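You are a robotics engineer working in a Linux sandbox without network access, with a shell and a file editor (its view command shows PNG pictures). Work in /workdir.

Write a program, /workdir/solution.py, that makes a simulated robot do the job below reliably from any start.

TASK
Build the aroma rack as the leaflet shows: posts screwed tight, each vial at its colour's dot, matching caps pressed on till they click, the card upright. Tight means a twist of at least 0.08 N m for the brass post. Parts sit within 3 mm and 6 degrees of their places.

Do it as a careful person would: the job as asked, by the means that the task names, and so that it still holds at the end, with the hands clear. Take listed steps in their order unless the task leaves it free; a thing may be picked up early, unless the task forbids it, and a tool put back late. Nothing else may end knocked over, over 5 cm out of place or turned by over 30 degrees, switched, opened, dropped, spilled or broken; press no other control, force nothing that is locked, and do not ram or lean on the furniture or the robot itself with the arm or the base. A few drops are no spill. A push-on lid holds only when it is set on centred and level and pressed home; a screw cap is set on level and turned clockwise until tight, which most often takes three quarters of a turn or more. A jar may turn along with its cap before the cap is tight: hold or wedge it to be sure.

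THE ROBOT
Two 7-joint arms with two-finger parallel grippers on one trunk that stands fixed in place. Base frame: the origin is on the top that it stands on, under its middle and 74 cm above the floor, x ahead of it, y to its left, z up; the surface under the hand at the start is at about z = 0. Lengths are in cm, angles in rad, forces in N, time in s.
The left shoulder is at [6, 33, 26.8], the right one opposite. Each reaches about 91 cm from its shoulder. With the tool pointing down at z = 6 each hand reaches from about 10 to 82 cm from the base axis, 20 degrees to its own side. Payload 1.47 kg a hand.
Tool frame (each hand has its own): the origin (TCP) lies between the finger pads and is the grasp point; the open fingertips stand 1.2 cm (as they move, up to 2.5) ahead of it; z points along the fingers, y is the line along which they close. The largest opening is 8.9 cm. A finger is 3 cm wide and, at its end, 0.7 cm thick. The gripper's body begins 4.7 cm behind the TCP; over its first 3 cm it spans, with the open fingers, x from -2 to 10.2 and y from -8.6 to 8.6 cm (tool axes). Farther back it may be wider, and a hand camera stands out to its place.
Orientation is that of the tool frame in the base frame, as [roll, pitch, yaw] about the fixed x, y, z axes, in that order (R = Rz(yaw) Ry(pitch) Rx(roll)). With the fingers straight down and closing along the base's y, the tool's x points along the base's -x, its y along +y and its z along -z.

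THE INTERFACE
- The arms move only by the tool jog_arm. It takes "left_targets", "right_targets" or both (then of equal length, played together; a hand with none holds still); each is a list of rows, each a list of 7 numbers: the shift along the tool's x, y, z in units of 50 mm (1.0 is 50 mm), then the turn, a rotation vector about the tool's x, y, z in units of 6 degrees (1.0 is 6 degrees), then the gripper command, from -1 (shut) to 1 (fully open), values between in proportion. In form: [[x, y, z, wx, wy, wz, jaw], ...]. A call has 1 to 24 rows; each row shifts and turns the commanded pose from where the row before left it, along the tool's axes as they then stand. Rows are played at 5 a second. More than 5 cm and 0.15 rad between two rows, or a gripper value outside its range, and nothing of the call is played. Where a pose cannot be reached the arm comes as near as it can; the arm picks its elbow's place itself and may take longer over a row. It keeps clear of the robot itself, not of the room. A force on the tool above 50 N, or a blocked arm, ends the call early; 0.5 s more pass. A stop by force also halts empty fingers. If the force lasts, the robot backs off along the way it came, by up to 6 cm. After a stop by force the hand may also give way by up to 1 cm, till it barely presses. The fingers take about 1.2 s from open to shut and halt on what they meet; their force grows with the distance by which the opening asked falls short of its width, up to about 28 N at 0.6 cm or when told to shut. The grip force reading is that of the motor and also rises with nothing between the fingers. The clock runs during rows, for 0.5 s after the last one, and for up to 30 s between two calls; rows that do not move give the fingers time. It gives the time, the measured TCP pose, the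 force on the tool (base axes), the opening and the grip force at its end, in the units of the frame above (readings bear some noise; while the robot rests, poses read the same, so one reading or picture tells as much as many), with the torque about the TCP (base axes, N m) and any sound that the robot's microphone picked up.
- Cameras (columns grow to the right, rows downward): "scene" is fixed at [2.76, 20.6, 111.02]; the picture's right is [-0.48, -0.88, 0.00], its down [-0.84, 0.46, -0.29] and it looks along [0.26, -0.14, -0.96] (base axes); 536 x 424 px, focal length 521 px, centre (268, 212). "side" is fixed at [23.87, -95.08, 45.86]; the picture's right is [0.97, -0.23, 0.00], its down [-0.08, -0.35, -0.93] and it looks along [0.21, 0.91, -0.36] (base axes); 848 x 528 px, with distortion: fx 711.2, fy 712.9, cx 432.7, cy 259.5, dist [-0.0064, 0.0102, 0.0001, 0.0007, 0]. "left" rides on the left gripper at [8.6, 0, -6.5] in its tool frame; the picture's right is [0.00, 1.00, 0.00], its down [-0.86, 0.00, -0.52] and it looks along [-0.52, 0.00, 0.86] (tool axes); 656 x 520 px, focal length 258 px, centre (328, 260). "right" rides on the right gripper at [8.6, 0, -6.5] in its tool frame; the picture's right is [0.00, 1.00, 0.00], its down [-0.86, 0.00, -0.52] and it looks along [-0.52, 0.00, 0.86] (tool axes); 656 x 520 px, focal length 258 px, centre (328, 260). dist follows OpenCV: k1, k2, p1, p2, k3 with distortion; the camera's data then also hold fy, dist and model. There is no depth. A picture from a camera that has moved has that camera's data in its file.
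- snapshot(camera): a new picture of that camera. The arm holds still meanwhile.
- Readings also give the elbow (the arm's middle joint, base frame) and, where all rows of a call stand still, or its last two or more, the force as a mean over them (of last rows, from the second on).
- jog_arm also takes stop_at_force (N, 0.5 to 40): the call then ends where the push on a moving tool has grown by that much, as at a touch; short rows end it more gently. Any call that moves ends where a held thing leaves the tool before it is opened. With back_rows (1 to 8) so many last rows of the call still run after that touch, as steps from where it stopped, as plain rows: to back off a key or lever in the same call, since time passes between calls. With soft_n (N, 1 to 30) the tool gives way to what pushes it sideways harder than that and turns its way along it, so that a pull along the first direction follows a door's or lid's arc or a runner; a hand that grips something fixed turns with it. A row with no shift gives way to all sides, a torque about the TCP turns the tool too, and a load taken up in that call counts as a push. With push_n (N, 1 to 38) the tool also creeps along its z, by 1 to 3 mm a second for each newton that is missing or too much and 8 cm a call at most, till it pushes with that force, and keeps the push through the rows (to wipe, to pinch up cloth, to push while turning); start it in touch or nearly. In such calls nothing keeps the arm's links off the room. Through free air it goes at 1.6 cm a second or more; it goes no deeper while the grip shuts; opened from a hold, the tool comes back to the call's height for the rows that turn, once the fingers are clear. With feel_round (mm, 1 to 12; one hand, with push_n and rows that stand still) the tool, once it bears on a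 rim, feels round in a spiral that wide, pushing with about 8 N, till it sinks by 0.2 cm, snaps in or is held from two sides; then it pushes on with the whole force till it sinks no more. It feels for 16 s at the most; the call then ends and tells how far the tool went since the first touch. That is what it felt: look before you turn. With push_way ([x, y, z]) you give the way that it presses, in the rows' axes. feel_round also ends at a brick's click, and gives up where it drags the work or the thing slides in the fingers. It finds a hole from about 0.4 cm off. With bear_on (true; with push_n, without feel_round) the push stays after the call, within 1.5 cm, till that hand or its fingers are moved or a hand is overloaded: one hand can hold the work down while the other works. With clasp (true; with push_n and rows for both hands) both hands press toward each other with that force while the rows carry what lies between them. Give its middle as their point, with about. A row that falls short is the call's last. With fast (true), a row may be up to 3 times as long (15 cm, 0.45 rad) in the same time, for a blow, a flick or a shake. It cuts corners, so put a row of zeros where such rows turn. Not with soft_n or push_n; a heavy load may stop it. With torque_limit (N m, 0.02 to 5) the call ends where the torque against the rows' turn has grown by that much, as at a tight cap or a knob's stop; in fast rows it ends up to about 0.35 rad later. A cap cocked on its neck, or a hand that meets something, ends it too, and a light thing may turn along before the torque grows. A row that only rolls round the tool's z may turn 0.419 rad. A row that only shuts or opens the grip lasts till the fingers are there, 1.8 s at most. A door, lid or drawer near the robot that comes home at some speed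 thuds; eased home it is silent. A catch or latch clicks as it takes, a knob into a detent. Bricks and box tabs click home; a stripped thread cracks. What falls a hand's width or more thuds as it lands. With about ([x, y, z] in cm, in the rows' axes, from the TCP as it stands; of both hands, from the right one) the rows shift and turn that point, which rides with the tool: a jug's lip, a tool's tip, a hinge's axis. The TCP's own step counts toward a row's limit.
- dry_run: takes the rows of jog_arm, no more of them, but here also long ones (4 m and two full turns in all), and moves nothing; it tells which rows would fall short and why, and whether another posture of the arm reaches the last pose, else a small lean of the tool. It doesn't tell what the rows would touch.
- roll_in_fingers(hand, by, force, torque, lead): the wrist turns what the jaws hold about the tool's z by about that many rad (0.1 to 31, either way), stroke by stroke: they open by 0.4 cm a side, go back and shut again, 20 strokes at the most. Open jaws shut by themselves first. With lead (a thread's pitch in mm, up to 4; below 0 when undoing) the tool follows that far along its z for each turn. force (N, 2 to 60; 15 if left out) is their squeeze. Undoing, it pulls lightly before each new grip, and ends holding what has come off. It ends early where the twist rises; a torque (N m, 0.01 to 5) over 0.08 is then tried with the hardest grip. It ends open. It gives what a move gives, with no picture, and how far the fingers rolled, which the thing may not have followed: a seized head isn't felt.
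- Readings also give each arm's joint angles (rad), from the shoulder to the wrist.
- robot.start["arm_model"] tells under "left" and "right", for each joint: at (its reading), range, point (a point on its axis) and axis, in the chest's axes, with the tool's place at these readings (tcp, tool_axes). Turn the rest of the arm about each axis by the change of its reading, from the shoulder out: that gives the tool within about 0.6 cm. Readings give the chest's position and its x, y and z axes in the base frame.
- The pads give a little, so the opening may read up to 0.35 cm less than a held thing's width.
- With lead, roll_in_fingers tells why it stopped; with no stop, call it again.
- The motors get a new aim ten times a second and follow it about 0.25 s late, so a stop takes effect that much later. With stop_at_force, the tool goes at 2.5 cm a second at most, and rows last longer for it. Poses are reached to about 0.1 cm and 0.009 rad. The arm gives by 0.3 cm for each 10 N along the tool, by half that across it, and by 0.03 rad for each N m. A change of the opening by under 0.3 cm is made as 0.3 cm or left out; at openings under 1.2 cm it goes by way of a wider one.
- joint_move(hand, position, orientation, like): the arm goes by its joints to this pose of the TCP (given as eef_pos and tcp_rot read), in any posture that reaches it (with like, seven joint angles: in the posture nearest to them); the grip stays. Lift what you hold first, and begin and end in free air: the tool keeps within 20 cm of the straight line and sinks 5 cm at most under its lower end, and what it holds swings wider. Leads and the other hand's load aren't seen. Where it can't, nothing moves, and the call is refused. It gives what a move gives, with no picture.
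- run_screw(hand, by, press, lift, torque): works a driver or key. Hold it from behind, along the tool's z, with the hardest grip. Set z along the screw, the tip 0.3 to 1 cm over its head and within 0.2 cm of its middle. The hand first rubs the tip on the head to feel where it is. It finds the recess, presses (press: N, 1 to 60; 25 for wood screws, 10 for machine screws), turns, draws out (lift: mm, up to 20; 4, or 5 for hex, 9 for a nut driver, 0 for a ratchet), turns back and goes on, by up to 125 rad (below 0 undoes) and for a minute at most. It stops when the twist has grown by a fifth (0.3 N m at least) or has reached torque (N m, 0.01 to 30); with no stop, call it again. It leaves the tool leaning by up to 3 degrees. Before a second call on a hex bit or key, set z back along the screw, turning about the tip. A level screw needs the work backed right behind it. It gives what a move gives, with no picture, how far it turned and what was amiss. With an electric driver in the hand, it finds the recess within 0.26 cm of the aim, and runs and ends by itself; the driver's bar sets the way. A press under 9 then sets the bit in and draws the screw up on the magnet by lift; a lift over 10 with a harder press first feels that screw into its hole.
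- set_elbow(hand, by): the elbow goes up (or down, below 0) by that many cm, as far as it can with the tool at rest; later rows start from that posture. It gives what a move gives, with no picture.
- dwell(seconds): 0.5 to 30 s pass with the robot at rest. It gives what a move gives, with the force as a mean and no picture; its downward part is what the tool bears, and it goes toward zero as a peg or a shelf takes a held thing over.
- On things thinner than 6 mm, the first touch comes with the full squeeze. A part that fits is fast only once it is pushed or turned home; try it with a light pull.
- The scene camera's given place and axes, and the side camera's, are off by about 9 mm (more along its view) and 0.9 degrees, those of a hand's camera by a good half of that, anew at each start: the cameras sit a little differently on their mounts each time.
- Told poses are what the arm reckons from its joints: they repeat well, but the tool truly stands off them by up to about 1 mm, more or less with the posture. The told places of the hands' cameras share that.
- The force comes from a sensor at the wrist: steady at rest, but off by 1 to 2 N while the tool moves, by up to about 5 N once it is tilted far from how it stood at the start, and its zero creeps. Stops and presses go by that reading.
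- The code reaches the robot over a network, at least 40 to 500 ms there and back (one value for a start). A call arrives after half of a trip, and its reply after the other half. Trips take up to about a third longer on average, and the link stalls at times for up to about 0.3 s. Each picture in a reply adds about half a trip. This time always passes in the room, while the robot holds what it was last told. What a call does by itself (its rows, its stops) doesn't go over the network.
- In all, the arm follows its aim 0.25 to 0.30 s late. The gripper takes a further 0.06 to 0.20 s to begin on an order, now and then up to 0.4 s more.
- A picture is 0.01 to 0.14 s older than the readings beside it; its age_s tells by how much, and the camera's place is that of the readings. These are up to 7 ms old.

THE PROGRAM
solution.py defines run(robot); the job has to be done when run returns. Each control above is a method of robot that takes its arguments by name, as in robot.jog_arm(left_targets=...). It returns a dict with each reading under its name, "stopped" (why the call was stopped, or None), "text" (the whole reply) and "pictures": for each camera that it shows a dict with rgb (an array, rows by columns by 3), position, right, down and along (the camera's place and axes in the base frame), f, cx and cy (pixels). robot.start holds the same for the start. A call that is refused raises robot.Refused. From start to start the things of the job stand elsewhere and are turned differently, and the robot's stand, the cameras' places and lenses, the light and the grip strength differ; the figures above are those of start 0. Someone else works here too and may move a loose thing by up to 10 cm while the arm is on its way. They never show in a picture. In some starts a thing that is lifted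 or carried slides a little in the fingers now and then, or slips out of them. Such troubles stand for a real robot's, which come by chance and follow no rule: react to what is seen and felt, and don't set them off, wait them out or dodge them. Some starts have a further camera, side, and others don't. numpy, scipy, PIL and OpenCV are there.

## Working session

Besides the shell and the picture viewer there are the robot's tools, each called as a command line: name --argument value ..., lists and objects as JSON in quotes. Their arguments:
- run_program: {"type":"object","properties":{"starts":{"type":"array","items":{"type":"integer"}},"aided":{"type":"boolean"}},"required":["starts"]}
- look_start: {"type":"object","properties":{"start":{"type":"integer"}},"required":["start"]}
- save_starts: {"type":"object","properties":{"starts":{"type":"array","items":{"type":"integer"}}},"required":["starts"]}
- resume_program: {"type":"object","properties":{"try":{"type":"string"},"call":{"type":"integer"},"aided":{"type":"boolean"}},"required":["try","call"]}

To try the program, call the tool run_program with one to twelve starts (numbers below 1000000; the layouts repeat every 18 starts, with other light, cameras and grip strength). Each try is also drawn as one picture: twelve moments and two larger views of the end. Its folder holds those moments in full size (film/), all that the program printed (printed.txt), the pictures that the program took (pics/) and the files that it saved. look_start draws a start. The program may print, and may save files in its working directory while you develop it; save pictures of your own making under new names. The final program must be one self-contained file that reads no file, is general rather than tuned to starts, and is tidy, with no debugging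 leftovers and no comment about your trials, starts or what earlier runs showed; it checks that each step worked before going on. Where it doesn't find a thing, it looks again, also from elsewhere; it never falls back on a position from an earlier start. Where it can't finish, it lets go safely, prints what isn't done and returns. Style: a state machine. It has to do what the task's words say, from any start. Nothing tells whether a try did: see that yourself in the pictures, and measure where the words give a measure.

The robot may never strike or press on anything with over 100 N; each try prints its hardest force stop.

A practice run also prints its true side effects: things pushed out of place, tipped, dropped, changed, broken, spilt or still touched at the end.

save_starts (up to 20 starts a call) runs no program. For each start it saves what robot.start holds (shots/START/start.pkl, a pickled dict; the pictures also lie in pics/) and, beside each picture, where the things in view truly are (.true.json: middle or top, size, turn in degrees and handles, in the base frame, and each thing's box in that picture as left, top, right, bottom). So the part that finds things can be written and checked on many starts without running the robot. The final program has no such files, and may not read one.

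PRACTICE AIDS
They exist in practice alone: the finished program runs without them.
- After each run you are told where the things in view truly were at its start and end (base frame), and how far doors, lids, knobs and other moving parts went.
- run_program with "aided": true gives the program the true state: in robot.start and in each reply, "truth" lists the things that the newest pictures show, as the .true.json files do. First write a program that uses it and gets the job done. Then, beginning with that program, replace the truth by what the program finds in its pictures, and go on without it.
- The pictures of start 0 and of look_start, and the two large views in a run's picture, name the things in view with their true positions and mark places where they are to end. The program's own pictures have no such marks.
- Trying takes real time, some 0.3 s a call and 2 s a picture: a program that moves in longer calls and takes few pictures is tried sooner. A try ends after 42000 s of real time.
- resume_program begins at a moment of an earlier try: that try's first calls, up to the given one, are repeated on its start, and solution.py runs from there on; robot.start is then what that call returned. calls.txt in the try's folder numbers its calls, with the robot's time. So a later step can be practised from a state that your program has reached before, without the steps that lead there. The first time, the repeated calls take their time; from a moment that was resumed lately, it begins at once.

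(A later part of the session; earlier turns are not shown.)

```bash
cd /workdir; cat src/g_find.py
```

```text
# ---------------------------------------------------------------------------------------------
# Finding the parts in pictures
# ---------------------------------------------------------------------------------------------

TABLE_LOW, TABLE_HIGH = np.array([-14.0, -64.0]), np.array([70.0, 64.0])
PIN_CONTRAST = 12.0
MOUNT_DOUBT = np.array([0.3, 0.3, 0.8, 0.01, 0.01, 0.01])
# Radius, lower and upper end of the coloured stretch of the round parts.
PAINTED = {"post": (POST_RADIUS, 0, POST_SHOULDER), "vial": (VIAL_RADIUS, *BAND), "cap": (CAP_RADIUS, 0, CAP_RIM)}


class TopView:
    """A patch of the table as a grid, on which pictures are laid out as if seen from above."""

    def __init__(self, low=TABLE_LOW, high=TABLE_HIGH, step=0.15):
        self.low, self.step = np.maximum(low, TABLE_LOW), step
        axes = [np.arange(a, max(b, a + 1), step) for a, b in zip(self.low, np.minimum(high, TABLE_HIGH))]
        self.points = np.stack(np.meshgrid(*axes, [0.0], indexing="ij"), -1)[:, :, 0].astype(np.float32)

    def lay(self, view, image, height):
        """The image on the grid at that height, and how much each cell of it is worth."""
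        points = self.points + np.multiply.outer(height, EZ)
        pixels = view.project(points)
        steepness = unit(view.frame[:3, 3] - points)[..., 2]
        worth = view.read(view.clear, pixels / 8) * np.clip(5 * (steepness - 0.5), 0, 1)
        return view.read(image, pixels), (worth * ((pixels > 4) & (pixels < view.size - 5)).all(-1)).astype(np.float32)

    def edge_field(self, views, height):
        """The edges that the views agree on at that height, as doubled angles of their normals."""
        field, total = 0.0, 0.0
        for view in views:
            lab, worth = self.lay(view, view.lab, height)
            dx, dy = (cv2.Sobel(lab, -1, *order, scale=1 / 8) for order in ((0, 1), (1, 0)))
            xx, yy, xy = ((a * b).sum(-1) for a, b in ((dx, dx), (dy, dy), (dx, dy)))
            field = field + np.dstack([xx - yy, 2 * xy]) * (worth / (xx + yy + 1.5 ** 2))[..., None]
            total = total + worth
        return field / np.maximum(total, min(len(views), 1.5))[..., None]

    def match(self, field, outline, yaw=0.0):
        """For each cell, how well the edges follow a flat outline that is centred on it."""
        cells = np.round((outline.points @ turn(EZ * yaw).T)[:, :2] / self.step).astype(int)
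        angles = 2 * (np.arctan2(outline.tangents[:, 1], outline.tangents[:, 0]) + yaw)
        half = np.abs(cells).max(0)
        result = 0.0
        for channel, weights in enumerate((np.cos(angles), np.sin(angles))):
            kernel = np.zeros(2 * half + 1, np.float32)
            np.add.at(kernel, tuple((cells + half).T), -weights / len(cells))
            result = result + cv2.filter2D(field[..., channel], -1, kernel, borderType=cv2.BORDER_CONSTANT)
        return result

    def rings(self, field, radius):
        return self.match(field, Outline([], 0.1).circles(radius, [0], 0, 0))

    def peaks(self, scores, count, apart=1.2, least=0.0):
        size = 2 * round(apart / self.step) + 1
        tops = (scores >= cv2.dilate(scores, np.ones((size, size), np.uint8))) & (scores > least)
        return self.points[tops][np.argsort(-scores[tops])[:count]].astype(float)

    def read(self, scores, points):
        cells = ((points[..., :2] - self.low) / self.step)[..., ::-1].astype(np.float32)
        return cv2.remap(scores, cells, None, cv2.INTER_LINEAR)

    def rows(self, combs, count, yaws):
        """Poses at which rows of five circles, given as (ring scores, sideways offset), fit best."""
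        middles = self.peaks(combs[0][0], 60)
        if not len(middles):
            return []
        along = np.array([level(yaw) for yaw in yaws])
        scores = np.mean([np.sqrt(np.maximum(self.read(cv2.dilate(rings, None), middles[:, None] + x * along
                                                       + y * np.cross(EZ, along)), 0))
                          for rings, y in combs for x in HOLES], 0)
        return [(scores[index].max(), flat_pose(*middles[index], yaws[scores[index].argmax()]))
                for index in np.argsort(-scores.max(1))[:count]]

    def colour_map(self, views, colour, height):
        """How much the views agree on seeing the colour at that height over each cell."""
        layers = [self.lay(view, view.likeness(colour), height) for view in views]
        return sum(layer * worth for layer, worth in layers) / np.maximum(sum(w for _, w in layers), 0.7)


def patch_around(point, reach):
    return TopView(point[:2] - reach, point[:2] + reach)


def middle_of(part, frame=None):
    frame = part.pose if frame is None else frame
    return apply(frame, EZ * HEIGHTS[part.kind] / 2)


def nearest_views(views, point, count, hiders=()):
    views = [view for view in views if view.shows(point[None], hiders, 12)[0]]
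    return sorted(views, key=lambda view: length(view.frame[:3, 3] - point))[:count]


def doubt_of(shift, rise, lean, spin):
    return np.array([shift, shift, rise, lean, lean, spin])


def fit_lying(outline, frame, middle, views, reaches, hiders=(), rise=0.3, lean=0.15):
    """Fits a round part that lies on its side, or leans on a low edge."""
    pivot = flat_pose(*middle, heading(frame[:3, 2]))
    return fit(outline, frame, views, np.array([0.6, 0.6, rise, 1e-3, lean, 0.25]), reaches, pivot, hiders)


def colour_share(part, frame, views, hiders=(), colour=None):
    """How much of the part's coloured stretch has its colour, if the part were at that pose."""
    radius, low, high = PAINTED[part.kind]
    outward = np.array([level(angle) for angle in np.arange(16) * math.pi / 8])
    shares = np.array([0.2, 0.4, 0.6, 0.8])
    points = (radius * outward + np.multiply.outer(low + shares * (high - low), EZ)[:, None]).reshape(-1, 3)
    normals = np.tile(outward, (4, 1))
    if part.kind != "vial":
        points = np.vstack([points, 0.7 * radius * outward + high * EZ, 0.7 * radius * outward])
        normals = np.vstack([normals, np.tile(EZ, (16, 1)), np.tile(-EZ, (16, 1))])
    points, normals, found = apply(frame, points), normals @ frame[:3, :3].T, []
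    for view in views:
        shown = view.shows(points, hiders) & ((unit(view.frame[:3, 3] - points) * normals).sum(1) > 0.25)
        if shown.any():
            image = view.likeness(colour or part.colour or "brass")
            found += list(view.read(image, view.project(points[shown])[None])[0])
    return float(np.mean(found)) if len(found) >= 4 else None


def find_board(views):
    top, outline = TopView(step=0.25), Outline([], 1.0).rectangle(BOARD, 0, 0, BOARD_TOP)
    field = top.edge_field(views, BOARD_TOP)
    likely = (np.abs(top.points[..., 0] - 33) < 14) & (np.abs(top.points[..., 1]) < 22)
    scores = {yaw: top.match(field, outline, yaw) * likely for yaw in np.arange(-6, 6.1, 0.5) * DEG}
    yaw = max(scores, key=lambda angle: scores[angle].max())
    frame = flat_pose(*top.points.reshape(-1, 3)[scores[yaw].argmax()], yaw)
    frame = fit(outline, frame, views, doubt_of(0.5, 1e-3, 1e-4, 0.01))
    return frame if support(outline, frame, views)[0] > 0.15 else None


def find_base(views, world, top):
    """Looks in each view by itself, so that the cameras need not be calibrated yet."""
    guesses, outline = [], OUTLINES["base"]
    for view in views:
        field = top.edge_field([view], BASE[2] + 0.5)
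        combs = [(top.rings(field, HOLE_RADIUS), 0.0), (top.rings(field, 0.8), DOT_Y - ROW_Y)]
        guesses += [(score, frame, view) for score, frame in top.rows(combs, 2, np.arange(0, 360, 1.0) * DEG)]
    found = []
    for _, frame, view in sorted(guesses, key=lambda guess: -guess[0])[:5]:
        frame = fit(outline, frame @ pose((-ROW_X, -ROW_Y, 0.5)), [view], doubt_of(1.0, 0.6, 0.06, 0.05))
        score, amount = support(outline, frame, [view])
        if score > 0.45 and amount > 0.4 and dot_colours(frame, [view]):
            found.append((score * min(amount, 0.8), frame))
    return max(found, key=lambda entry: entry[0])[1] if found else None


def dot_colours(base, views):
    """The colours of the dots, from the plain end of the base to its card slot; None if unclear."""
    ring = np.array([0.35 * level(angle) for angle in range(6)])
    points = apply(base, (ring + np.array([(ROW_X + x, DOT_Y, DOT_Z) for x in HOLES])[:, None]).reshape(-1, 3))
    table = np.zeros((5, 5))
    for view in views:
        shown = view.shows(points)
        for index, colour in enumerate(COLOURS):
            values = view.read(view.likeness(colour), view.project(points)[None])[0] * shown
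            table[:, index] += values.reshape(5, -1).mean(1)
    rows, columns = linear_sum_assignment(-table)
    return [COLOURS[index] for index in columns] if np.sort(table[rows, columns])[1] > 0.4 else None


def find_rail(views, world, top):
    outline, hiders, found = OUTLINES["rail"], world.things([world.rail]), []
    taken = np.any([s.distance(top.points + 1.5 * EZ) < 0.2 for s in world.base.solids()] or [False], 0)
    for floor in (BOARD_TOP, 0.4, 0.0):
        rings = top.rings(top.edge_field(views, floor + RAIL[2]), HOLE_RADIUS) * ~taken
        for _, frame in top.rows([(rings, 0.0)], 2, np.arange(0, 180, 1.0) * DEG):
            near = nearest_views(views, frame[:3, 3], 5) or views
            frame = fit(outline, shifted(frame, floor * EZ), near, doubt_of(1.0, 0.4, 0.05, 0.05), hiders=hiders)
            score, amount = support(outline, frame, near, hiders)
            found.append((score * min(1, amount / 0.6), frame))
    score, frame = max(found, key=lambda entry: entry[0], default=(0, None))
    return frame if score > 0.45 else None


def find_card(views, world, top):
    """Looks for the card where it stands in its stand."""
    frame = world.board @ flat_pose(*BOARD_CARD_STAND, BOARD_TOP, -math.pi / 2)
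    hiders, near = world.things([world.card]), nearest_views(views, apply(frame, 7 * EZ), 4)
    if not near:
        return None
    frame = fit(OUTLINES["card"], frame, near, doubt_of(0.3, 0.02, 0.03, 0.03), hiders=hiders)
    return frame if support(OUTLINES["card"], frame, near, hiders)[0] > 0.35 else None


def lying_guesses(part, top, scores, spot):
    """Poses on its side that put the part's coloured stretch on the coloured patch at the spot."""
    radius, low, high = PAINTED[part.kind]
    half = (high - low) / 2
    inside = [(x, y) for x in np.linspace(0.2 - half, half - 0.2, 6) for y in (0.2 - radius, radius - 0.2)]
    around = [(x, 1.75 * y) for x, y in inside] + [(-half - 0.4, y) for y in (-0.5, 0, 0.5)]
    if part.kind == "post":
        inside += [(half + x, 0) for x in (0.4, 0.9)]
    offsets = np.mgrid[-1.5:1.51:0.15, -1.5:1.51:0.15].reshape(2, -1).T
    guesses = []
    for yaw in np.arange(0, 360, 12) * DEG:
        spin = turn(EZ * yaw)[:2, :2].T
        fits = [top.read(scores, spot[:2] + offsets[:, None] + np.array(p) @ spin).mean(1) for p in (inside, around)]
        fits = fits[0] - 0.6 * fits[1]
        middle = spot + (*offsets[fits.argmax()], 0)
        guesses.append((fits.max(), axis_pose(middle - (low + half) * level(yaw), level(yaw))))
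    best = max(guess[0] for guess in guesses)
    return [frame for score, frame in guesses if score > best - 0.12]


def merit(part, frame, views, hiders, outline=None):
    """How well the views bear out that the part is at that pose, from 0 to 1."""
    score, amount = support(outline or OUTLINES[part.kind], frame, views, hiders)
    if part.kind in PAINTED:
        share = colour_share(part, frame, views, hiders)
        score *= 0.7 if share is None else min(1, share / 0.4)
    return score * min(1, amount / 0.3)


def colour_spots(part, views, world, top, height):
    scores = top.colour_map(views, part.colour or "brass", world.floor(top.points) + height)
    if part.colour == "black":
        scores = scores - cv2.GaussianBlur(scores, (0, 0), 2.5 / top.step)
    spots = top.peaks(cv2.GaussianBlur(scores, (0, 0), 0.7 / top.step), 30, 1.0, 0.15)
    return scores, free_spots(spots, world, [part], height)


def free_spots(spots, world, parts, height):
    """The spots, raised to that height over the floor, that nothing else is known to take up."""
    spots = spots * (1, 1, 0) + np.multiply.outer(world.floor(spots) + height, EZ)
    solids = [solid for part in world.parts if part not in parts for solid in part.solids()]
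    return spots[np.min([solid.distance(spots) for solid in solids + world.room() + world.frame], 0) > 0.3]


def find_standing(parts, views, world, top):
    """Poses at which round parts of one kind may stand."""
    kind, hiders = parts[0].kind, world.things(parts)
    radius, low, high = PAINTED[kind]
    rings = top.rings(top.edge_field(views, world.floor(top.points) + high), radius)
    spots = list(free_spots(top.peaks(rings, 40, 1.0, 0.15), world, parts, high)[:3 + len(parts)])
    spots += [spot for part in parts for spot in colour_spots(part, views, world, top, (low + high) / 2)[1][:3]]
    if kind == "vial":
        spots = list(free_spots(apply(world.board, [(*cup, 0) for cup in BOARD_CUPS]), world, parts, high)) + spots
    frames = []
    for spot in spots:
        near = nearest_views(views, spot, 4)
        if near and all(length(frame[:2, 3] - spot[:2]) > 0.6 for frame in frames):
            frames.append(fit(OUTLINES[kind], flat_pose(*spot[:2], float(world.floor(spot))), near,
                              doubt_of(0.6, 0.02, 0.01, 1e-3), NEAR, hiders=hiders))
    return frames


def pin_evidence(frame, views, hiders):
    """Above zero if a thin pin stands out where the post's pose puts it, below if none does."""
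    axis, found = apply(frame, np.outer(np.linspace(POST_SHOULDER + 0.3, PIN_TOP + 0.1, 6), EZ)), []
    for view in views:
        across = unit(np.cross(frame[:3, 2], view.frame[:3, 3] - axis[0]))
        points = axis[:, None] + np.outer((-0.6, -0.25, 0, 0.25, 0.6), across)
        shown = view.shows(points.reshape(-1, 3), [*hiders, SHAPES["post"][0].moved(frame)]).reshape(-1, 5).all(1)
        lab = view.read(view.lab, view.project(points))[shown]
        found += list(np.linalg.norm(lab[:, 1:4, None] - lab[:, None, ::4], axis=-1).min(2).mean(1) - PIN_CONTRAST)
    return sum(found) / (len(found) + 4)


def rested(part, frame, world):
    """The pose in which a round part that lies about there comes to rest on table and board."""
    stations = np.linspace(0, HEIGHTS[part.kind], 29)
    radii = np.max([np.where(stations <= 2 * solid.half[2] + 0.15, solid.half[0], 0) for solid in SHAPES[part.kind]], 0)
    stations -= HEIGHTS[part.kind] / 2
    middle, along = middle_of(part, frame), level(heading(frame[:3, 2]))
    leans = np.arange(-24, 24.1, 0.5) * DEG
    floors = world.floor(middle + np.outer(stations, along))
    heights = (floors + np.outer(1 / np.cos(leans), radii) - np.outer(np.sin(leans), stations)).max(1)
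    best = np.argmin(heights + np.sin(leans) * (radii ** 2 @ stations) / (radii ** 2).sum())
    axis = along * math.cos(leans[best]) + EZ * math.sin(leans[best])
    return axis_pose(np.array([*middle[:2], heights[best]]) + stations[0] * axis, axis)


def best_lying(part, starts, views, world, hiders):
    """Fits a lying part from several first guesses and keeps the pose that explains most."""
    outline, (_, low, high) = OUTLINES[part.kind], PAINTED[part.kind]

    def fitted(frame, reaches, rise=0.04):
        return fit_lying(outline, frame, middle_of(part, frame), views, reaches, hiders, rise, rise / 2)

    def evidence(frame):
        score, amount = support(outline, frame, views, hiders)
        pin = pin_evidence(frame, views, hiders) if part.kind == "post" else 0.0
        hover = middle_of(part, frame)[2] - middle_of(part, rested(part, frame, world))[2]
        return (score - 0.3) * amount / len(views) + 0.015 * pin - 0.06 * min(abs(hover), 1) + 0.4 * min(hover + 0.1, 0)

    frame = max([fitted(rested(part, start, world), NEAR[1:6]) for start in starts], key=evidence)
    ends = [frame, frame @ pose(EZ * (low + high), turn(EY * math.pi))]
    ends = [fitted(rested(part, end, world), NEAR[1:]) for end in ends]
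    raised = [fitted(shifted(end, rise * EZ), NEAR, 0.3) for end in ends for rise in (0, 0.6) if len(views) > 1]
    return max(ends + raised, key=evidence)


def find_lying(parts, views, world, top):
    """Poses at which round parts of one kind and colour may lie."""
    part, hiders, frames = parts[0], world.things(parts), []
    scores, spots = colour_spots(part, views, world, top, PAINTED[part.kind][0])
    for spot in spots[:4 + 2 * len(parts)]:
        near = nearest_views(views, spot, 4)
        if near:
            frames.append(best_lying(part, lying_guesses(part, top, scores, spot), near, world, hiders))
    return frames


def allot(parts, frames, views, world):
    """Gives each part the pose that suits it best, if any does; no two parts share a place."""
    hiders = world.things(parts)
    options = [(merit(part, frame, nearest_views(views, middle_of(part, frame), 4, hiders), hiders), part, frame)
               for part in parts for frame in frames]
    found = {}
    for score, part, frame in sorted(options, key=lambda option: -option[0]):
        apart = all(length(middle_of(part, frame) - middle_of(other, found[other][1])) > 1.4 for other in found)
        if score > 0.1 and part not in found and apart:
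            found[part] = score, frame
    return found
```

```bash
cd /workdir; cat src/h_eyes.py
```

```text
# ---------------------------------------------------------------------------------------------
# Looking
# ---------------------------------------------------------------------------------------------

CAMERA, SIGHT = np.array([8.6, 0, -6.5]), unit([-0.27, 0, 0.96])
# Where the right hand looks over its half of the table (x, y, yaw in degrees); the left mirrors it.
SURVEY = ((32, -36, 0), (28, -46, 90), (26, -18, -90), (24, -8, 0), (42, -12, 0), (30, -10, 100))
# Places on the right that the survey shows badly or not at all; those on the left mirror them.
NOOKS = ((2, -20), (4, -46), (-6, -32), (14, -52), (12, -24), (12, 0), (34, -52), (54, -20), (54, 0))
# From which sides each camera looks at the base to be calibrated (yaw, pitch, roll in degrees).
CALIBRATION = ((-100, 22, 0), (-100, -22, 0), (0, 0, 25), (0, 0, -25), (100, 22, 0), (100, -22, 0))
SURE = 0.4


def camera_pose(picture):
    axes = np.array([picture["right"], picture["down"], picture["along"]], float).T
    return pose(picture["position"], Rotation.from_matrix(axes).as_matrix())


def aimed_at(point, rotation, distance):
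    return pose(point - rotation @ (CAMERA + distance * SIGHT), rotation)


class Eyes:
    """Takes pictures with the hand cameras and keeps the world's poses true to them."""

    def __init__(self, body):
        self.body, self.planner, self.world = body, body.planner, body.planner.world
        self.mounts = {hand: np.eye(4) for hand in HANDS}
        self.tool_from_camera = {hand: inverse(camera_pose(body.reading["pictures"][hand])) @ body.tool(hand)
                                 for hand in HANDS}

    def snap(self, hand):
        picture = self.body.robot.snapshot(camera=hand)["pictures"][hand]
        told = camera_pose(picture)
        return View(picture, told, hand, told @ self.tool_from_camera[hand], self.body.opening(hand), self.mounts)

    def visit(self, hands, tools, costs):
        """Takes a picture from the cheapest of the tool poses that a hand gets to; gives [view] or []."""
        body, tools, options = self.body, np.array(tools), []
        free = np.flatnonzero(np.min(self.planner.hand_gaps(tools, OPEN), 0) > 1.9)
        free = free[np.argsort(np.asarray(costs)[free], kind="stable")[:40]]
        for hand in hands if len(free) else ():
            postures, strain = self.planner.postures(hand, tools[free, None], OPEN)
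            effort = 0.1 * np.abs(postures - body.posture(hand)).max(1) + 0.4 * body.is_parked(hand)
            options += [(cost, hand, tools[index], posture) for cost, index, posture
                        in zip(strain + effort + np.asarray(costs)[free], free, postures) if cost < np.inf]
        for _, hand, tool, posture in sorted(options, key=lambda option: option[0])[:2]:
            try:
                body.reach(hand, tool, posture)
            except NoWay as trouble:
                note("visit", trouble)
                continue
            body.set_jaw(hand, OPEN)
            return [self.snap(hand)]
        note("no view", hands, tools[0, :3, 3])
        return []

    def survey(self, hand, lean=-15):
        side, views = 1 if hand == "right" else -1, []
        for x, y, yaw in SURVEY:
            tools = [pose((x, (y + inward) * side, 24), tool_down(yaw * side * DEG, lean * DEG))
                     for inward in (0, 4, 8, 12)]
            views += self.visit([hand], tools, 0.1 * np.arange(4))
        return views

    def calibrate(self, views):
        """Finds how the cameras sit on the hands by looking at the base from many sides."""
        world, close = self.world, []
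        target = apply(world.base.pose, (ROW_X, 0, BASE[2]))
        for hand in sorted(HANDS, key=self.body.is_parked):
            bearing = heading(target - self.planner.arms[hand].foot)
            for yaw, pitch, roll in CALIBRATION:
                tools = [aimed_at(target, tool_down(bearing + (yaw + swing) * DEG, pitch * share * DEG,
                                                    roll * share * DEG), distance)
                         for distance, share, swing in itertools.product((18, 22), (1, 0.6), (0, 20, -20))]
                close += self.visit([hand], tools, 0.1 * np.arange(len(tools)))
        frame = fit(OUTLINES["base"], world.base.pose, views + close, doubt_of(1, 0.6, 0.06, 0.05), WIDE,
                    calibrate=MOUNT_DOUBT)
        score = merit(world.base, frame, close or views, [])
        note("calibrated", score, len(close), *[np.r_[m[:3, 3], turn_vector(m[:3, :3]) / DEG] for m in self.mounts.values()],
             part=world.base, frame=frame)
        if score < 0.6:
            self.mounts.update({hand: np.eye(4) for hand in HANDS})
            raise Trouble("the cameras could not be calibrated")
        world.set_base(frame)

    def look_at(self, point, earlier=(), without=(), axis=None, distances=(15, 19, 24)):
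        """A close, unhindered view of the point, from another side than the earlier views and across the axis."""
        tools = np.array([aimed_at(point, tool_down(yaw * DEG, pitch * DEG), distance) for distance in distances
                          for yaw in range(0, 360, 30) for pitch in (-30, -15, 0, 15)])
        eyes = (tools @ (*CAMERA, 1))[:, :3]
        sights = unit(eyes - point)
        costs = 0.04 * np.linalg.norm(eyes - point, axis=1) + 2 * np.maximum(0, 0.85 - sights[:, 2])
        for view in earlier:
            costs += 3 * np.maximum(0, 0.7 - np.linalg.norm(sights - unit(view.frame[:3, 3] - point), axis=1))
        if axis is not None:
            costs += 2 * np.abs(sights @ axis)
        around = point + np.vstack([np.zeros(3), 1.5 * np.eye(3)[:2], -1.5 * np.eye(3)[:2]])
        solids = [solid for solid in self.world.things(without) + self.world.frame + self.world.room()
                  if solid.distance(point) < 25]
        costs += [0.6 * np.any([solid.hides(around, eye) for solid in solids] or [[False]], 0).sum() for eye in eyes]
        return self.visit(HANDS, tools, costs)

    def study(self, part):
        """Looks closely at a round part from two sides and fits it afresh; tells whether it is there."""
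        views, lying = [], is_lying(part.pose)
        for _ in range(2):
            views += self.look_at(middle_of(part), views, [part], part.pose[:3, 2] if lying else None)
        if lying and views:
            starts = [shifted(part.pose, slide * part.pose[:3, 2]) for slide in (0, -0.6, 0.6)]
            part.pose = best_lying(part, starts, views, self.world, self.world.things([part]))
        self.review(views, [part])
        return bool(views) and (self.confirm(part, views) or self.detect([part], views, middle_of(part)))

    def appearance(self, part):
        """The part's outline and what may hide it; base and rail count as one once they are joined."""
        world = self.world
        if part is world.base and world.rail.seat is not None:
            return OUTLINES["rack"], world.things([world.base, world.rail])
        return OUTLINES[part.kind], world.things([part])

    def refit(self, part, views):
        """Fits a resting part again from where it was: how well that holds, and its pose."""
        (outline, hiders), frame = self.appearance(part), part.pose
        if part.kind not in PAINTED:
            loose = tilt(frame) > 0.7 * DEG
            doubt = doubt_of(0.3, 0.05 if loose else 0.005, 0.01 if loose else 0.0005, 0.03)
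            frame = fit(outline, frame, views, doubt, hiders=hiders)
        elif is_lying(frame):
            frame = fit_lying(outline, frame, middle_of(part), views, NEAR, hiders, 0.02, 0.01)
        else:
            frame = fit(outline, frame, views, doubt_of(0.4, 0.005, 0.003, 1e-3), hiders=hiders)
        return merit(part, frame, views, hiders, outline), frame

    def confirm(self, part, views, least=SURE):
        """Moves a resting part to where the views show it; tells whether it is about where it was."""
        score, frame = self.refit(part, views)
        note("confirm", part.name, score, frame[:3, 3] - part.pose[:3, 3], part=part, frame=frame)
        if score > least:
            self.world.place(part, frame)
        return score > least

    def in_view(self, part, views):
        """How much of the part's outline the views should show."""
        outline, hiders = self.appearance(part)
        return max([len(outline.seen(part.pose, view, hiders)[0]) / len(outline.points) for view in views
                    if length(view.frame[:3, 3] - middle_of(part)) < 28 + 0.5 * SHAPES[part.kind][0].half[0]], default=0)

    def review(self, views, without):
        """Brings the board and the loose parts up to date that the views show well; notes those that are gone."""
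        world = self.world
        if views:
            world.board = fit(OUTLINES["board"], world.board, views, doubt_of(0.03, 1e-3, 1e-4, 3e-4), CLOSE,
                              hiders=world.things())
        for part in world.parts:
            if part not in without and part.pose is not None and part.seat is None and self.in_view(part, views) > 0.45:
                score, frame = self.refit(part, views)
                if score > SURE:
                    world.place(part, frame)
                elif score < SURE / 2:
                    note("doubt", part.name, score, part=part, frame=part.pose)
                    part.doubted = True

    def detect(self, parts, views, around=None, least=SURE):
        """Searches the views for parts of one kind, all over or around a point; tells whether all were found."""
        world, kind = self.world, parts[0].kind
        top = TopView() if around is None else patch_around(around, 16 + SHAPES[kind][0].half[0])
        for part in parts:
            if part.pose is not None:
                part.last = middle_of(part)
            world.place(part, None)
        if kind not in PAINTED:
            finder = {"base": find_base, "rail": find_rail, "card": find_card}[kind]
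            world.place(parts[0], finder(views, world, top))
        else:
            frames = find_standing(parts, views, world, top)
            found = allot(parts, frames, views, world)
            for group in [parts] if kind == "post" else [[part] for part in parts]:
                if kind == "post" or found.get(group[0], (0,))[0] < 0.55:
                    frames += find_lying(group, views, world, top)
            for part, (score, frame) in allot(parts, frames, views, world).items():
                note("detect", part.name, score, frame[:3, 3], part=part, frame=frame) if score < 0.55 or len(parts) == 1 else None
                world.place(part, frame if score > least else None)
        return all(part.pose is not None for part in parts)

    def seek(self, part):
        """Looks for a part: where it was last, then all over the table, then in every nook."""
        last, views = part.last if part.pose is None else middle_of(part), []
        if last is not None:
            last = np.array([*last[:2], 1.5])
            for distances in ((26, 30), (26, 30), (20, 26, 32)):
                views += self.look_at(last, views, [part], distances=distances)
                if len(views) > 1 and self.detect([part], views, last):
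                    return
            for hand in sorted(HANDS, key=self.body.is_parked):
                views = self.survey(hand, -5)
                if views and self.detect([part], views):
                    return
        side = 1 if part.kind in ("cap", "card") else -1
        for x, y in [(x, y * mirror) for mirror in (side, -side) for x, y in NOOKS]:
            point = np.array([x, y, 1.0])
            views = self.look_at(point, distances=(22, 28, 34))
            views += self.look_at(point, views, distances=(22, 28, 34))
            if views and self.detect([part], views, point):
                return
        raise Hopeless(f"the {part.name} is nowhere to be seen")
```

```bash
cd /workdir; cat src/i_grip.py src/j_hands.py
```

```text
# ---------------------------------------------------------------------------------------------
# Choosing grips
# ---------------------------------------------------------------------------------------------

WIDTHS = {"base": BASE[1], "rail": RAIL[1], "card": CARD[1], "post": 2 * POST_RADIUS, "vial": 2 * VIAL_RADIUS,
          "cap": 2 * CAP_RADIUS}
PAD_HALF, PAD_LENGTH = 1.5, 3.0

Grip = namedtuple("Grip", "cost tool width opening")
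Way = namedtuple("Way", "cost frame tool rise posture")
Carry = namedtuple("Carry", "cost hand grip pick place")


def with_plays(cost, tips, rotation, width):
    """A grip with the fingertips' middle at tips: approached wide open, and barely open for tight places."""
    tool = pose(tips - rotation[:, 2] * reach_of_tips(width), rotation)
    return [Grip(cost + extra, tool, width, min(OPEN, width + 2 * play)) for play, extra in ((0.8, 0.0), (0.3, 0.9))]


def end_grips(kind, lowest, pitches):
    """Grips from above the upper end of a round part, with the fingers reaching down to that height."""
    grips = []
    for pitch in pitches:
        rotation, lean = tool_down(0, pitch * DEG), abs(math.sin(pitch * DEG))
        tips = EZ * (lowest + PAD_HALF * lean) + EX * np.sign(rotation[0, 2]) * 1.3 * lean
        grips += with_plays(abs(pitch) / 20, tips, rotation, WIDTHS[kind])
    return grips


def side_grips(kind, heights, pitches, best_pitch):
    """Grips across a round part, centred at the heights, no deeper than they can be while it lies."""
    grips, axis = [], np.outer(np.arange(-4, 4, 0.05), EZ)
    for (rank, height), pitch, less in itertools.product(enumerate(heights), pitches, (0.0, 0.22)):
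        for rotation in (tool_down(0, pitch * DEG), tool_down(0, -pitch * DEG)):
            depth = min(1.0, WIDTHS[kind] / 2 - 0.16) - less - PAD_HALF * abs(math.cos(pitch * DEG))
            tips = EX * np.sign(rotation[0, 2]) * depth
            local = (axis - tips) @ rotation
            held = axis[(np.abs(local[:, 0]) < PAD_HALF) & (local[:, 2] < 0) & (local[:, 2] > -PAD_LENGTH)]
            cost = 0.3 * rank + abs(pitch - best_pitch) / 25 + 5 * less
            grips += with_plays(cost, tips + height * EZ - held.mean(0), rotation, WIDTHS[kind])
    return grips


def lengthwise_grips(kind):
    """Grips on both ends of a round part that lies; they serve where its sides cannot be reached."""
    grips = []
    for (shift, depth, cost), sense in itertools.product(((0, 0.6, 1.5), (1.0, 0.45, 2), (-1.0, 0.45, 2)), (1, -1)):
        rotation = np.column_stack([sense * EY, sense * EZ, EX])
        grips += with_plays(cost, np.array([depth, shift, HEIGHTS[kind] / 2]), rotation, HEIGHTS[kind])
    return grips if HEIGHTS[kind] < OPEN - 1 else []


def flat_grips(kind, lowest, offsets, pitches):
    """Grips from above across the width of the base, the rail or the card."""
    grips = []
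    for (rank, x), pitch, yaw in itertools.product(enumerate(offsets), pitches, (0, math.pi)):
        tips = np.array([x, 0, lowest + PAD_HALF * abs(math.sin(pitch * DEG))])
        grips += with_plays(abs(pitch) / 20 + 0.3 * rank, tips, tool_down(yaw, pitch * DEG), WIDTHS[kind])
    return grips


def symmetries(kind, angles=range(0, 360, 15)):
    angles = angles if kind in PAINTED else (0, 180) if kind == "rail" else (0,)
    return np.array([flat_pose(0, 0, 0, angle * DEG) for angle in angles])


def spun_level(frame):
    """The pose of a round part that lies, turned about its axis so that its y is level."""
    across = unit(np.cross(EZ, frame[:3, 2]))
    return pose(frame[:3, 3], np.column_stack([np.cross(across, frame[:3, 2]), across, frame[:3, 2]]))


def symmetric(*angles):
    return [sign * angle for angle in angles for sign in ((1, -1) if angle else (1,))]


# Grips with which a part goes into its seat, and for round parts those to stand it up or lay it down.
SEAT_GRIPS = {
    "base": flat_grips("base", 0.4, (1, 3, -1, 5), symmetric(0, 15, 30)),
    "rail": flat_grips("rail", 0.16, symmetric(0, 2.2, 4.4, 6.6), (0,)),
    "card": flat_grips("card", 6.6, (0,), symmetric(0, 15, 30)),
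    "post": end_grips("post", 1.7, (0,)),
    "vial": end_grips("vial", 7.0, symmetric(0, 15, 30)),
    "cap": end_grips("cap", 0.25, (0,))}
STAND_GRIPS = {
    "post": end_grips("post", 1.7, symmetric(0, 15, 30, 45)) + side_grips("post", (3.2, 2.4), (65, 50, 78), 65),
    "vial": end_grips("vial", 6.0, symmetric(0, 15, 30, 45)) + side_grips("vial", (6.0, 7.0, 5.0, 7.8), (65, 50, 78), 65),
    "cap": end_grips("cap", 0.25, symmetric(0, 15, 30, 45, 60)) + side_grips("cap", (1.0,), (50, 40, 62), 50)}
LAY_GRIPS = {kind: side_grips(kind, heights, (90, 75, 105, 60, 120, 45, 135), 90) + lengthwise_grips(kind)
             for kind, heights in (("post", (2.2, 3.3, 1.0)), ("vial", (4.6, 3.6, 5.6, 2.6, 6.6, 1.6, 7.6)), ("cap", (0.85,)))}
DETOUR = 2.5


class GripPlanner:
    """Finds a hand and a grip with which a part can be both taken and set where it has to go."""

    def __init__(self, planner):
        self.planner, self.world, self.avoid = planner, planner.world, []

    def rise(self, part, frame):
        """How far over this pose the hand, with the part or without, is clear of the things around."""
        middle = middle_of(part, frame)
        around = {"base": 22, "rail": 17}.get(part.kind, 9)
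        tops = [solid.frame[2, 3] + solid.extent[2] for solid in self.world.things([part])
                if solid.distance(np.array([*middle[:2], solid.frame[2, 3]])) < around]
        return max([6.0] + [top + 2.8 - min(frame[2, 3], middle[2]) for top in tops])

    def squeeze(self, part, tools, grip, least=0.14):
        """What it costs that the hand comes near things on its way down to the tools; inf if too near."""
        costs = 5 * np.abs(tools[:, 2, 1])
        costs[(np.abs(tools[:, 2, 1]) > 0.4) | (tools[:, 2, 2] > -0.15)] = np.inf
        for failed in self.avoid:
            costs += 1.5 * (np.abs(tools - failed)[:, :3].max(1) < (0.3, 0.3, 0.3, 0.6)).all(1)
        for width, heights in ((grip.width, (0,)), (grip.opening, (0,)), (grip.opening, (0, 1, 2.2, 3.5, 5, 7))):
            todo = np.flatnonzero(costs < np.inf)
            if len(todo):
                line = np.stack([shifted(tools[todo], height * EZ) for height in heights], 1)
                ground, others = (gaps.min(1) for gaps in self.planner.hand_gaps(line, width, [part]))
                costs[todo] += np.where((ground > least - 0.06) & (others > least), 2 * np.maximum(0, 0.7 - others) ** 2, np.inf)
        return costs

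    def open_ways(self, part, places, grip, facing=None):
        """The ways down to the places, given as (cost, pose), on which the hand has room."""
        ways = []
        for cost, frame in places:
            if part.kind in PAINTED and is_lying(frame):
                frames = spun_level(frame) @ symmetries(part.kind, np.add.outer((0, 180), (0, 7, -7, 15, -15)).ravel())
            else:
                frames = frame @ symmetries(part.kind)
            tools, rise = frames @ grip.tool, self.rise(part, frame)
            costs = cost + self.squeeze(part, tools, grip)
            if facing is not None:
                costs += 0.1 * np.clip(((tools[:, :3, 3] - facing) * tools[:, :3, 0])[:, :2].sum(1), 0, 12)
            ways += [Way(*way, rise, None) for way in zip(costs, frames, tools) if way[0] < np.inf]
        return sorted(ways, key=lambda way: way.cost)[:60]

    def best_way(self, hand, ways, opening):
        lines = np.array([[shifted(way.tool, share * way.rise * EZ) for share in (1, 0.5, 0)] for way in ways])
        postures, costs = self.planner.postures(hand, lines, opening)
        costs += [way.cost for way in ways]
        best = int(np.argmin(costs))
        return ways[best]._replace(cost=costs[best], posture=postures[best])

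    def carry(self, part, goals, grips, facing=None):
        """The cheapest carry of the part to one of the goals, given as (cost, pose); None if there is none."""
        best = None
        for grip in sorted(grips, key=lambda grip: grip.cost):
            if best is not None and best.cost < grip.cost + 0.6:
                break
            picks = self.open_ways(part, [(0.0, part.pose)], grip)
            places = self.open_ways(part, goals, grip, facing) if picks else []
            for hand in HANDS if places else ():
                pick = self.best_way(hand, picks, grip.opening)
                if pick.cost < np.inf:
                    place = self.best_way(hand, places, grip.opening)
                    cost = grip.cost + pick.cost + place.cost
                    if cost < (np.inf if best is None else best.cost):
                        best = Carry(cost, hand, grip, pick, place)
        return best

    def room_for(self, part, frames, margin):
        """The gap, up to the margin, that the part would have to other things at each of the poses."""
        return clearance(self.world.things([part]) + self.world.frame + self.world.room(),
                         place_spheres(frames, COVERS[part.kind]), margin)

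    def stands(self, part, near, count=3):
        """Free places on the board, as (cost, pose), to stand a round part on; close to the point is cheap."""
        world = self.world
        frames = world.board @ np.array([flat_pose(x, y, BOARD_TOP) for x in range(-12, 13, 2) for y in range(-34, 35, 2)])
        points = frames[:, :3, 3]
        costs = 0.01 * np.linalg.norm(points - near, axis=1) + 0.4 * (6 - self.room_for(part, frames, 6.0))
        costs += 0.03 * np.abs(points[:, 0] - 35) + 0.02 * np.maximum(0, np.abs(points[:, 1]) - 20)
        chosen = []
        for index in np.argsort(costs):
            if len(chosen) < count and all(length(points[index] - points[other]) > 7 for other in chosen):
                chosen.append(index)
        return [(costs[index] - costs.min(), frames[index]) for index in chosen]

    def couches(self, part, near):
        """Free places, as (cost, pose), to lay a round part down on."""
        radius, half = PAINTED[part.kind][0], HEIGHTS[part.kind] / 2
        return [(cost, axis_pose(frame[:3, 3] + radius * EZ - half * level(yaw), level(yaw)))
                for cost, frame in self.stands(part, near, 2) for yaw in np.arange(0, 360, 45) * DEG]

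    def bed_costs(self, frames):
        """How ill each pose suits the base: it has to lie wholly on the board, clear of things and in easy reach."""
        corners = place_spheres(frames, sphere_grid((-19, 19), (-3.9, 3.9), (0,), 0))[..., :3]
        gaps, rows = self.room_for(self.world.base, frames, 4.0), frames @ (ROW_X, 0, 0, 1)
        swept = place_spheres(frames, sphere_grid((ROW_X - PIN_HOLE_X, ROW_X + PIN_HOLE_X), (ROW_Y,), (9.5,), 5.5))
        gaps = np.minimum(gaps, 4 * clearance(self.world.things([self.world.base]) + self.world.frame, swept, 1.0))
        costs = 0.5 * (4 - gaps) + 0.12 * np.abs(rows[:, 0] - 30) + 0.03 * np.abs(rows[:, 1]) + np.abs(frames[:, 0, 0])
        return np.where(self.world.on_board(corners, 0.3).all(1) & (gaps > 0.8), costs, np.inf)

    def beds(self, count=6):
        """The best places for the base, as (cost, pose)."""
        world = self.world
        yaw = math.copysign(math.pi / 2, heading((inverse(world.board) @ world.base.pose)[:3, 0]))
        frames = world.board @ np.array([flat_pose(x, y, BOARD_TOP, yaw + skew * DEG) for x in range(-11, 11)
                                         for y in range(-12, 13, 2) for skew in symmetric(0, 10, 20)])
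        costs = self.bed_costs(frames)
        return [(costs[index], frames[index]) for index in np.argsort(costs)[:count] if costs[index] < np.inf]

    def base_carry(self):
        """A carry that puts the base flat on the board in easy reach; None if it lies well enough."""
        base, beds = self.world.base, self.beds()
        here = self.bed_costs(base.pose[None])[0] if tilt(base.pose) < 0.7 * DEG else np.inf
        if not beds or here < beds[0][0] + 1.0:
            return None
        carry = self.carry(base, beds, SEAT_GRIPS["base"])
        if carry is None and here == np.inf:
            raise Hopeless("the base cannot be gripped")
        return carry

    def next_carry(self, part, seats):
        """The next carry on the part's way to a seat: that seat, or None for a place in between, and the carry."""
        base, kind, options = self.world.base.pose, part.kind, []
        if part.pose[2, 2] > 0.7:
            for seat in seats:
                carry = self.carry(part, [(0.0, base @ seat)], SEAT_GRIPS[kind], apply(base, (ROW_X, 0, 0)))
                options += [(carry.cost, seat, carry)] if carry else []
        detour = DETOUR if options else 0.0
        if kind in PAINTED:
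            near = (part.pose[:3, 3] + apply(base, seats[0][:3, 3])) / 2
            for goals, grips in ((self.stands, STAND_GRIPS), (self.couches, LAY_GRIPS)):
                if all(option[0] > detour + 0.5 for option in options):
                    carry = self.carry(part, goals(part, near), grips[kind])
                    options += [(carry.cost + detour, None, carry)] if carry else []
                detour += DETOUR
        if not options:
            raise Hopeless(f"the {part.name} cannot be gripped")
        return min(options, key=lambda option: option[0])[1:]


# ---------------------------------------------------------------------------------------------
# Taking and setting down
# ---------------------------------------------------------------------------------------------

TOUCH = 5.0
# How far a held part may have moved: as the fingers shut, while they hold it, and once it has slid.
# The axes are those of the finger pads, with z downward.
SHUT_DOUBT = np.array([0.03, 0.03, 0.003, 0.003, 0.003, 0.003])
HELD_DOUBT = np.array([0.003, 0.003, 0.05, 0.001, 0.003, 0.001])
SLID_DOUBT = np.array([0.02, 0.003, 0.15, 0.001, 0.05, 0.001])
SLIDES = [(0.35, 0), (0.8, 0), (1.3, 0)] + [(0.2, swing * DEG) for swing in symmetric(6, 14, 24)]
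# The offsets at which a part that has caught on a rim is lowered again, along and across the pads.
FEELERS = 0.1 * np.array([(0, 0), (1, 0), (-1, 0), (0, 1), (0, -1), (2, 0), (-2, 0), (0, 2), (0, -2)])
HOLDER_DEPTHS = {"post": RING_HEIGHT, "vial": CUP_HEIGHT, "card": CARD_STAND[2]}


class Hands:
    """Takes a part, carries it and sets it down, looking and feeling at each step."""

    def __init__(self, body, eyes):
        self.body, self.eyes, self.world = body, eyes, eyes.world
        self.grips = GripPlanner(body.planner)
        self.part = self.carry = self.hand = self.origin = self.width = None

    @property
    def is_holding(self):
        return self.hand is not None and self.body.load[self.hand] is not None

    def matched(self, frame, like):
        """The part's pose, turned about its own symmetry to be nearest to the other pose."""
        if self.part.kind in PAINTED:
            return pose(frame[:3, 3], align(like[:3, 2], frame[:3, 2]) @ like[:3, :3])
        return min(frame @ symmetries(self.part.kind), key=lambda option: gap(option, like)[1])

    def tool_for(self, frame):
        return frame @ inverse(self.body.load[self.hand][1])

    def held_pose(self):
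        return self.body.tool(self.hand) @ self.body.load[self.hand][1]

    def height_over(self, frame):
        return self.held_pose()[2, 3] - frame[2, 3]

    def take(self, part, carry):
        body, eyes, hand, grip, way = self.body, self.eyes, carry.hand, carry.grip, carry.pick
        self.part, self.carry, self.hand = part, carry, hand
        self.grips.avoid.append(way.tool)
        body.reach(hand, shifted(way.tool, way.rise * EZ), way.posture)
        body.set_jaw(hand, OPEN)
        views = [eyes.snap(hand)]
        eyes.review(views, [part])
        if not eyes.confirm(part, views, SURE / 2 if part.kind in PAINTED else SURE):
            raise Lost(part, "is not at its place")
        tool = self.matched(part.pose, way.frame) @ grip.tool
        if self.grips.squeeze(part, tool[None], grip, 0.04)[0] == np.inf:
            raise Trouble(f"the {part.name} needs another grip")
        body.jaw[hand] = grip.opening
        body.go(hand, shifted(tool, way.rise * EZ), speed=6, settle=5)
        body.retreat[hand] = body.aim[hand]
        if not body.move(hand, tool, stop_at_force=TOUCH):
            note("touched", body.tool(hand)[:3, 3] - tool[:3, 3], sound(body))
            if not body.reading["stopped"] or gap(body.tool(hand), tool)[0] > 0.25:
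                raise Lost(part, "could not be reached")
            body.go(hand, shifted(body.aim[hand], 0.08 * EZ))
        close = [eyes.snap(hand)]
        if eyes.in_view(part, close) > 0.25:
            if eyes.refit(part, close)[0] < SURE / 3 or not eyes.confirm(part, views + close, SURE / 2):
                raise Lost(part, "has left its place")
        self.origin = self.matched(part.pose, way.frame)
        aside = (self.origin @ grip.tool - body.tool(hand))[:3, 3] * (1, 1, 0)
        if length(aside) > 0.05:
            body.go(hand, shifted(body.aim[hand], aside), stop_at_force=TOUCH)
        self.width = body.set_jaw(hand, 0.0)
        note("grip", self.width, body.reading[hand + "_grip_force"], body.force(hand))
        if not -min(0.45, grip.width / 2) < self.width - grip.width < 0.25:
            raise Lost(part, "is not between the fingers")
        body.load[hand] = part, inverse(body.tool(hand)) @ self.origin
        body.heard = []
        self.check_load(SHUT_DOUBT)
        body.go(hand, shifted(body.aim[hand], 2.5 * EZ), speed=4, settle=0)
        body.back_off(hand)
        self.check_load()
        self.grips.avoid.pop()

    def feel_load(self):
        if self.body.opening(self.hand) < self.width - min(0.4, self.width / 2):
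            self.part.last, self.part.pose = middle_of(self.part, self.held_pose()), None
            self.body.load[self.hand] = None
            raise Lost(self.part, "has slipped out of the fingers")

    def check_load(self, doubt=HELD_DOUBT):
        """Makes sure that the part is still held, and finds how it sits in the fingers; gives the view."""
        self.feel_load()
        part, in_hand = self.body.load[self.hand]
        view, hiders = self.eyes.snap(self.hand), self.world.things([part])
        across = view.tool[:3, 1]
        along = unit(np.cross(EZ, across))
        pinch = pose(apply(view.tool, 1.5 * EZ), np.column_stack([along, across, np.cross(along, across)]))

        def fitted(slide, swing, leeway):
            start = pinch @ pose(slide * EZ, turn(swing * EY)) @ inverse(pinch) @ view.tool @ in_hand
            frame = fit(OUTLINES[part.kind], start, [view], leeway, NEAR, pinch, hiders)
            return merit(part, frame, [view], hiders), frame

        score, frame = fitted(0, 0, doubt)
        if score < 0.55:
            best = max((fitted(*slide, SLID_DOUBT) for slide in SLIDES), key=lambda option: option[0])
            score, frame = best if best[0] > score + 0.18 else (score, frame)
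        found = inverse(view.tool) @ frame
        note("in hand", score, found[:3, 3] - in_hand[:3, 3],
             turn_vector(found[:3, :3] @ in_hand[:3, :3].T) / DEG, self.body.opening(self.hand), part=part, frame=frame)
        self.body.load[self.hand], part.pose = (part, found), frame
        return view

    def bring(self, way):
        """Carries the part to the top of the way down and gives a view from there."""
        body, hand = self.body, self.hand
        body.reach(hand, shifted(way.tool, way.rise * EZ), way.posture)
        body.rest()
        body.retreat[hand] = body.aim[hand]
        return self.check_load()

    def lower(self, frame, entry, home):
        """Lowers the part from over a rim that is entry above the pose until it bears less than home above it."""
        body, hand = self.body, self.hand
        across = unit(body.tool(hand)[:3, 1] * (1, 1, 0))
        for x, y in FEELERS if entry else FEELERS[:1]:
            goal = shifted(self.tool_for(frame), x * np.cross(EZ, across) + y * across)
            if body.move(hand, shifted(goal, (entry + 0.5) * EZ), speed=3, stop_at_force=TOUCH):
                body.move(hand, shifted(goal, -0.6 * EZ), speed=1.5, stop_at_force=TOUCH)
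            self.feel_load()
            note("lowered", (x, y), body.tool(hand)[:3, 3] - goal[:3, 3], body.force(hand), sound(body))
            if self.height_over(frame) > home:
                self.check_load()
            if self.height_over(frame) < home:
                return
            body.go(hand, shifted(body.aim[hand], max(0.3, entry + 0.6 - self.height_over(frame)) * EZ), speed=3)
        raise Trouble(f"the {self.part.name} does not go down to its place")

    def release(self, frame):
        self.body.set_jaw(self.hand, self.carry.grip.opening)
        self.body.load[self.hand] = None
        self.body.take_aim(self.hand)
        self.world.place(self.part, frame)

    def set_down(self, way, frame, entry=0.0):
        """Carries the held part to a free place, lowers it until it bears and lets go."""
        hand, part = self.hand, self.part
        self.eyes.review([self.bring(way)], [part])
        self.lower(frame, entry, 0.8)
        self.release(frame)
        self.body.back_off(hand)
        if not self.eyes.confirm(part, [self.eyes.snap(hand)], SURE / 2):
            raise Lost(part, "did not stay where it was set")

    def put_back(self):
        """Sets the held part down where it was taken from."""
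        self.feel_load()
        entry = 0.0 if is_lying(self.origin) else HOLDER_DEPTHS.get(self.part.kind, 0.0)
        self.set_down(self.carry.pick, self.origin, entry)

    def put_aside(self):
        """Lowers the held part where the hand is until it bears on something, and lets go."""
        body, hand = self.body, self.hand
        body.retreat[hand] = body.aim[hand]
        body.move(hand, shifted(body.aim[hand], -self.held_pose()[2, 3] * EZ), stop_at_force=TOUCH)
        self.release(self.held_pose())
        self.part.doubted = True

    def withdraw(self):
        """Opens an empty hand that is down among the things and lifts it clear."""
        if self.hand is not None and self.body.retreat[self.hand] is not None:
            self.body.set_jaw(self.hand, self.carry.grip.opening)
            self.body.back_off(self.hand)
```

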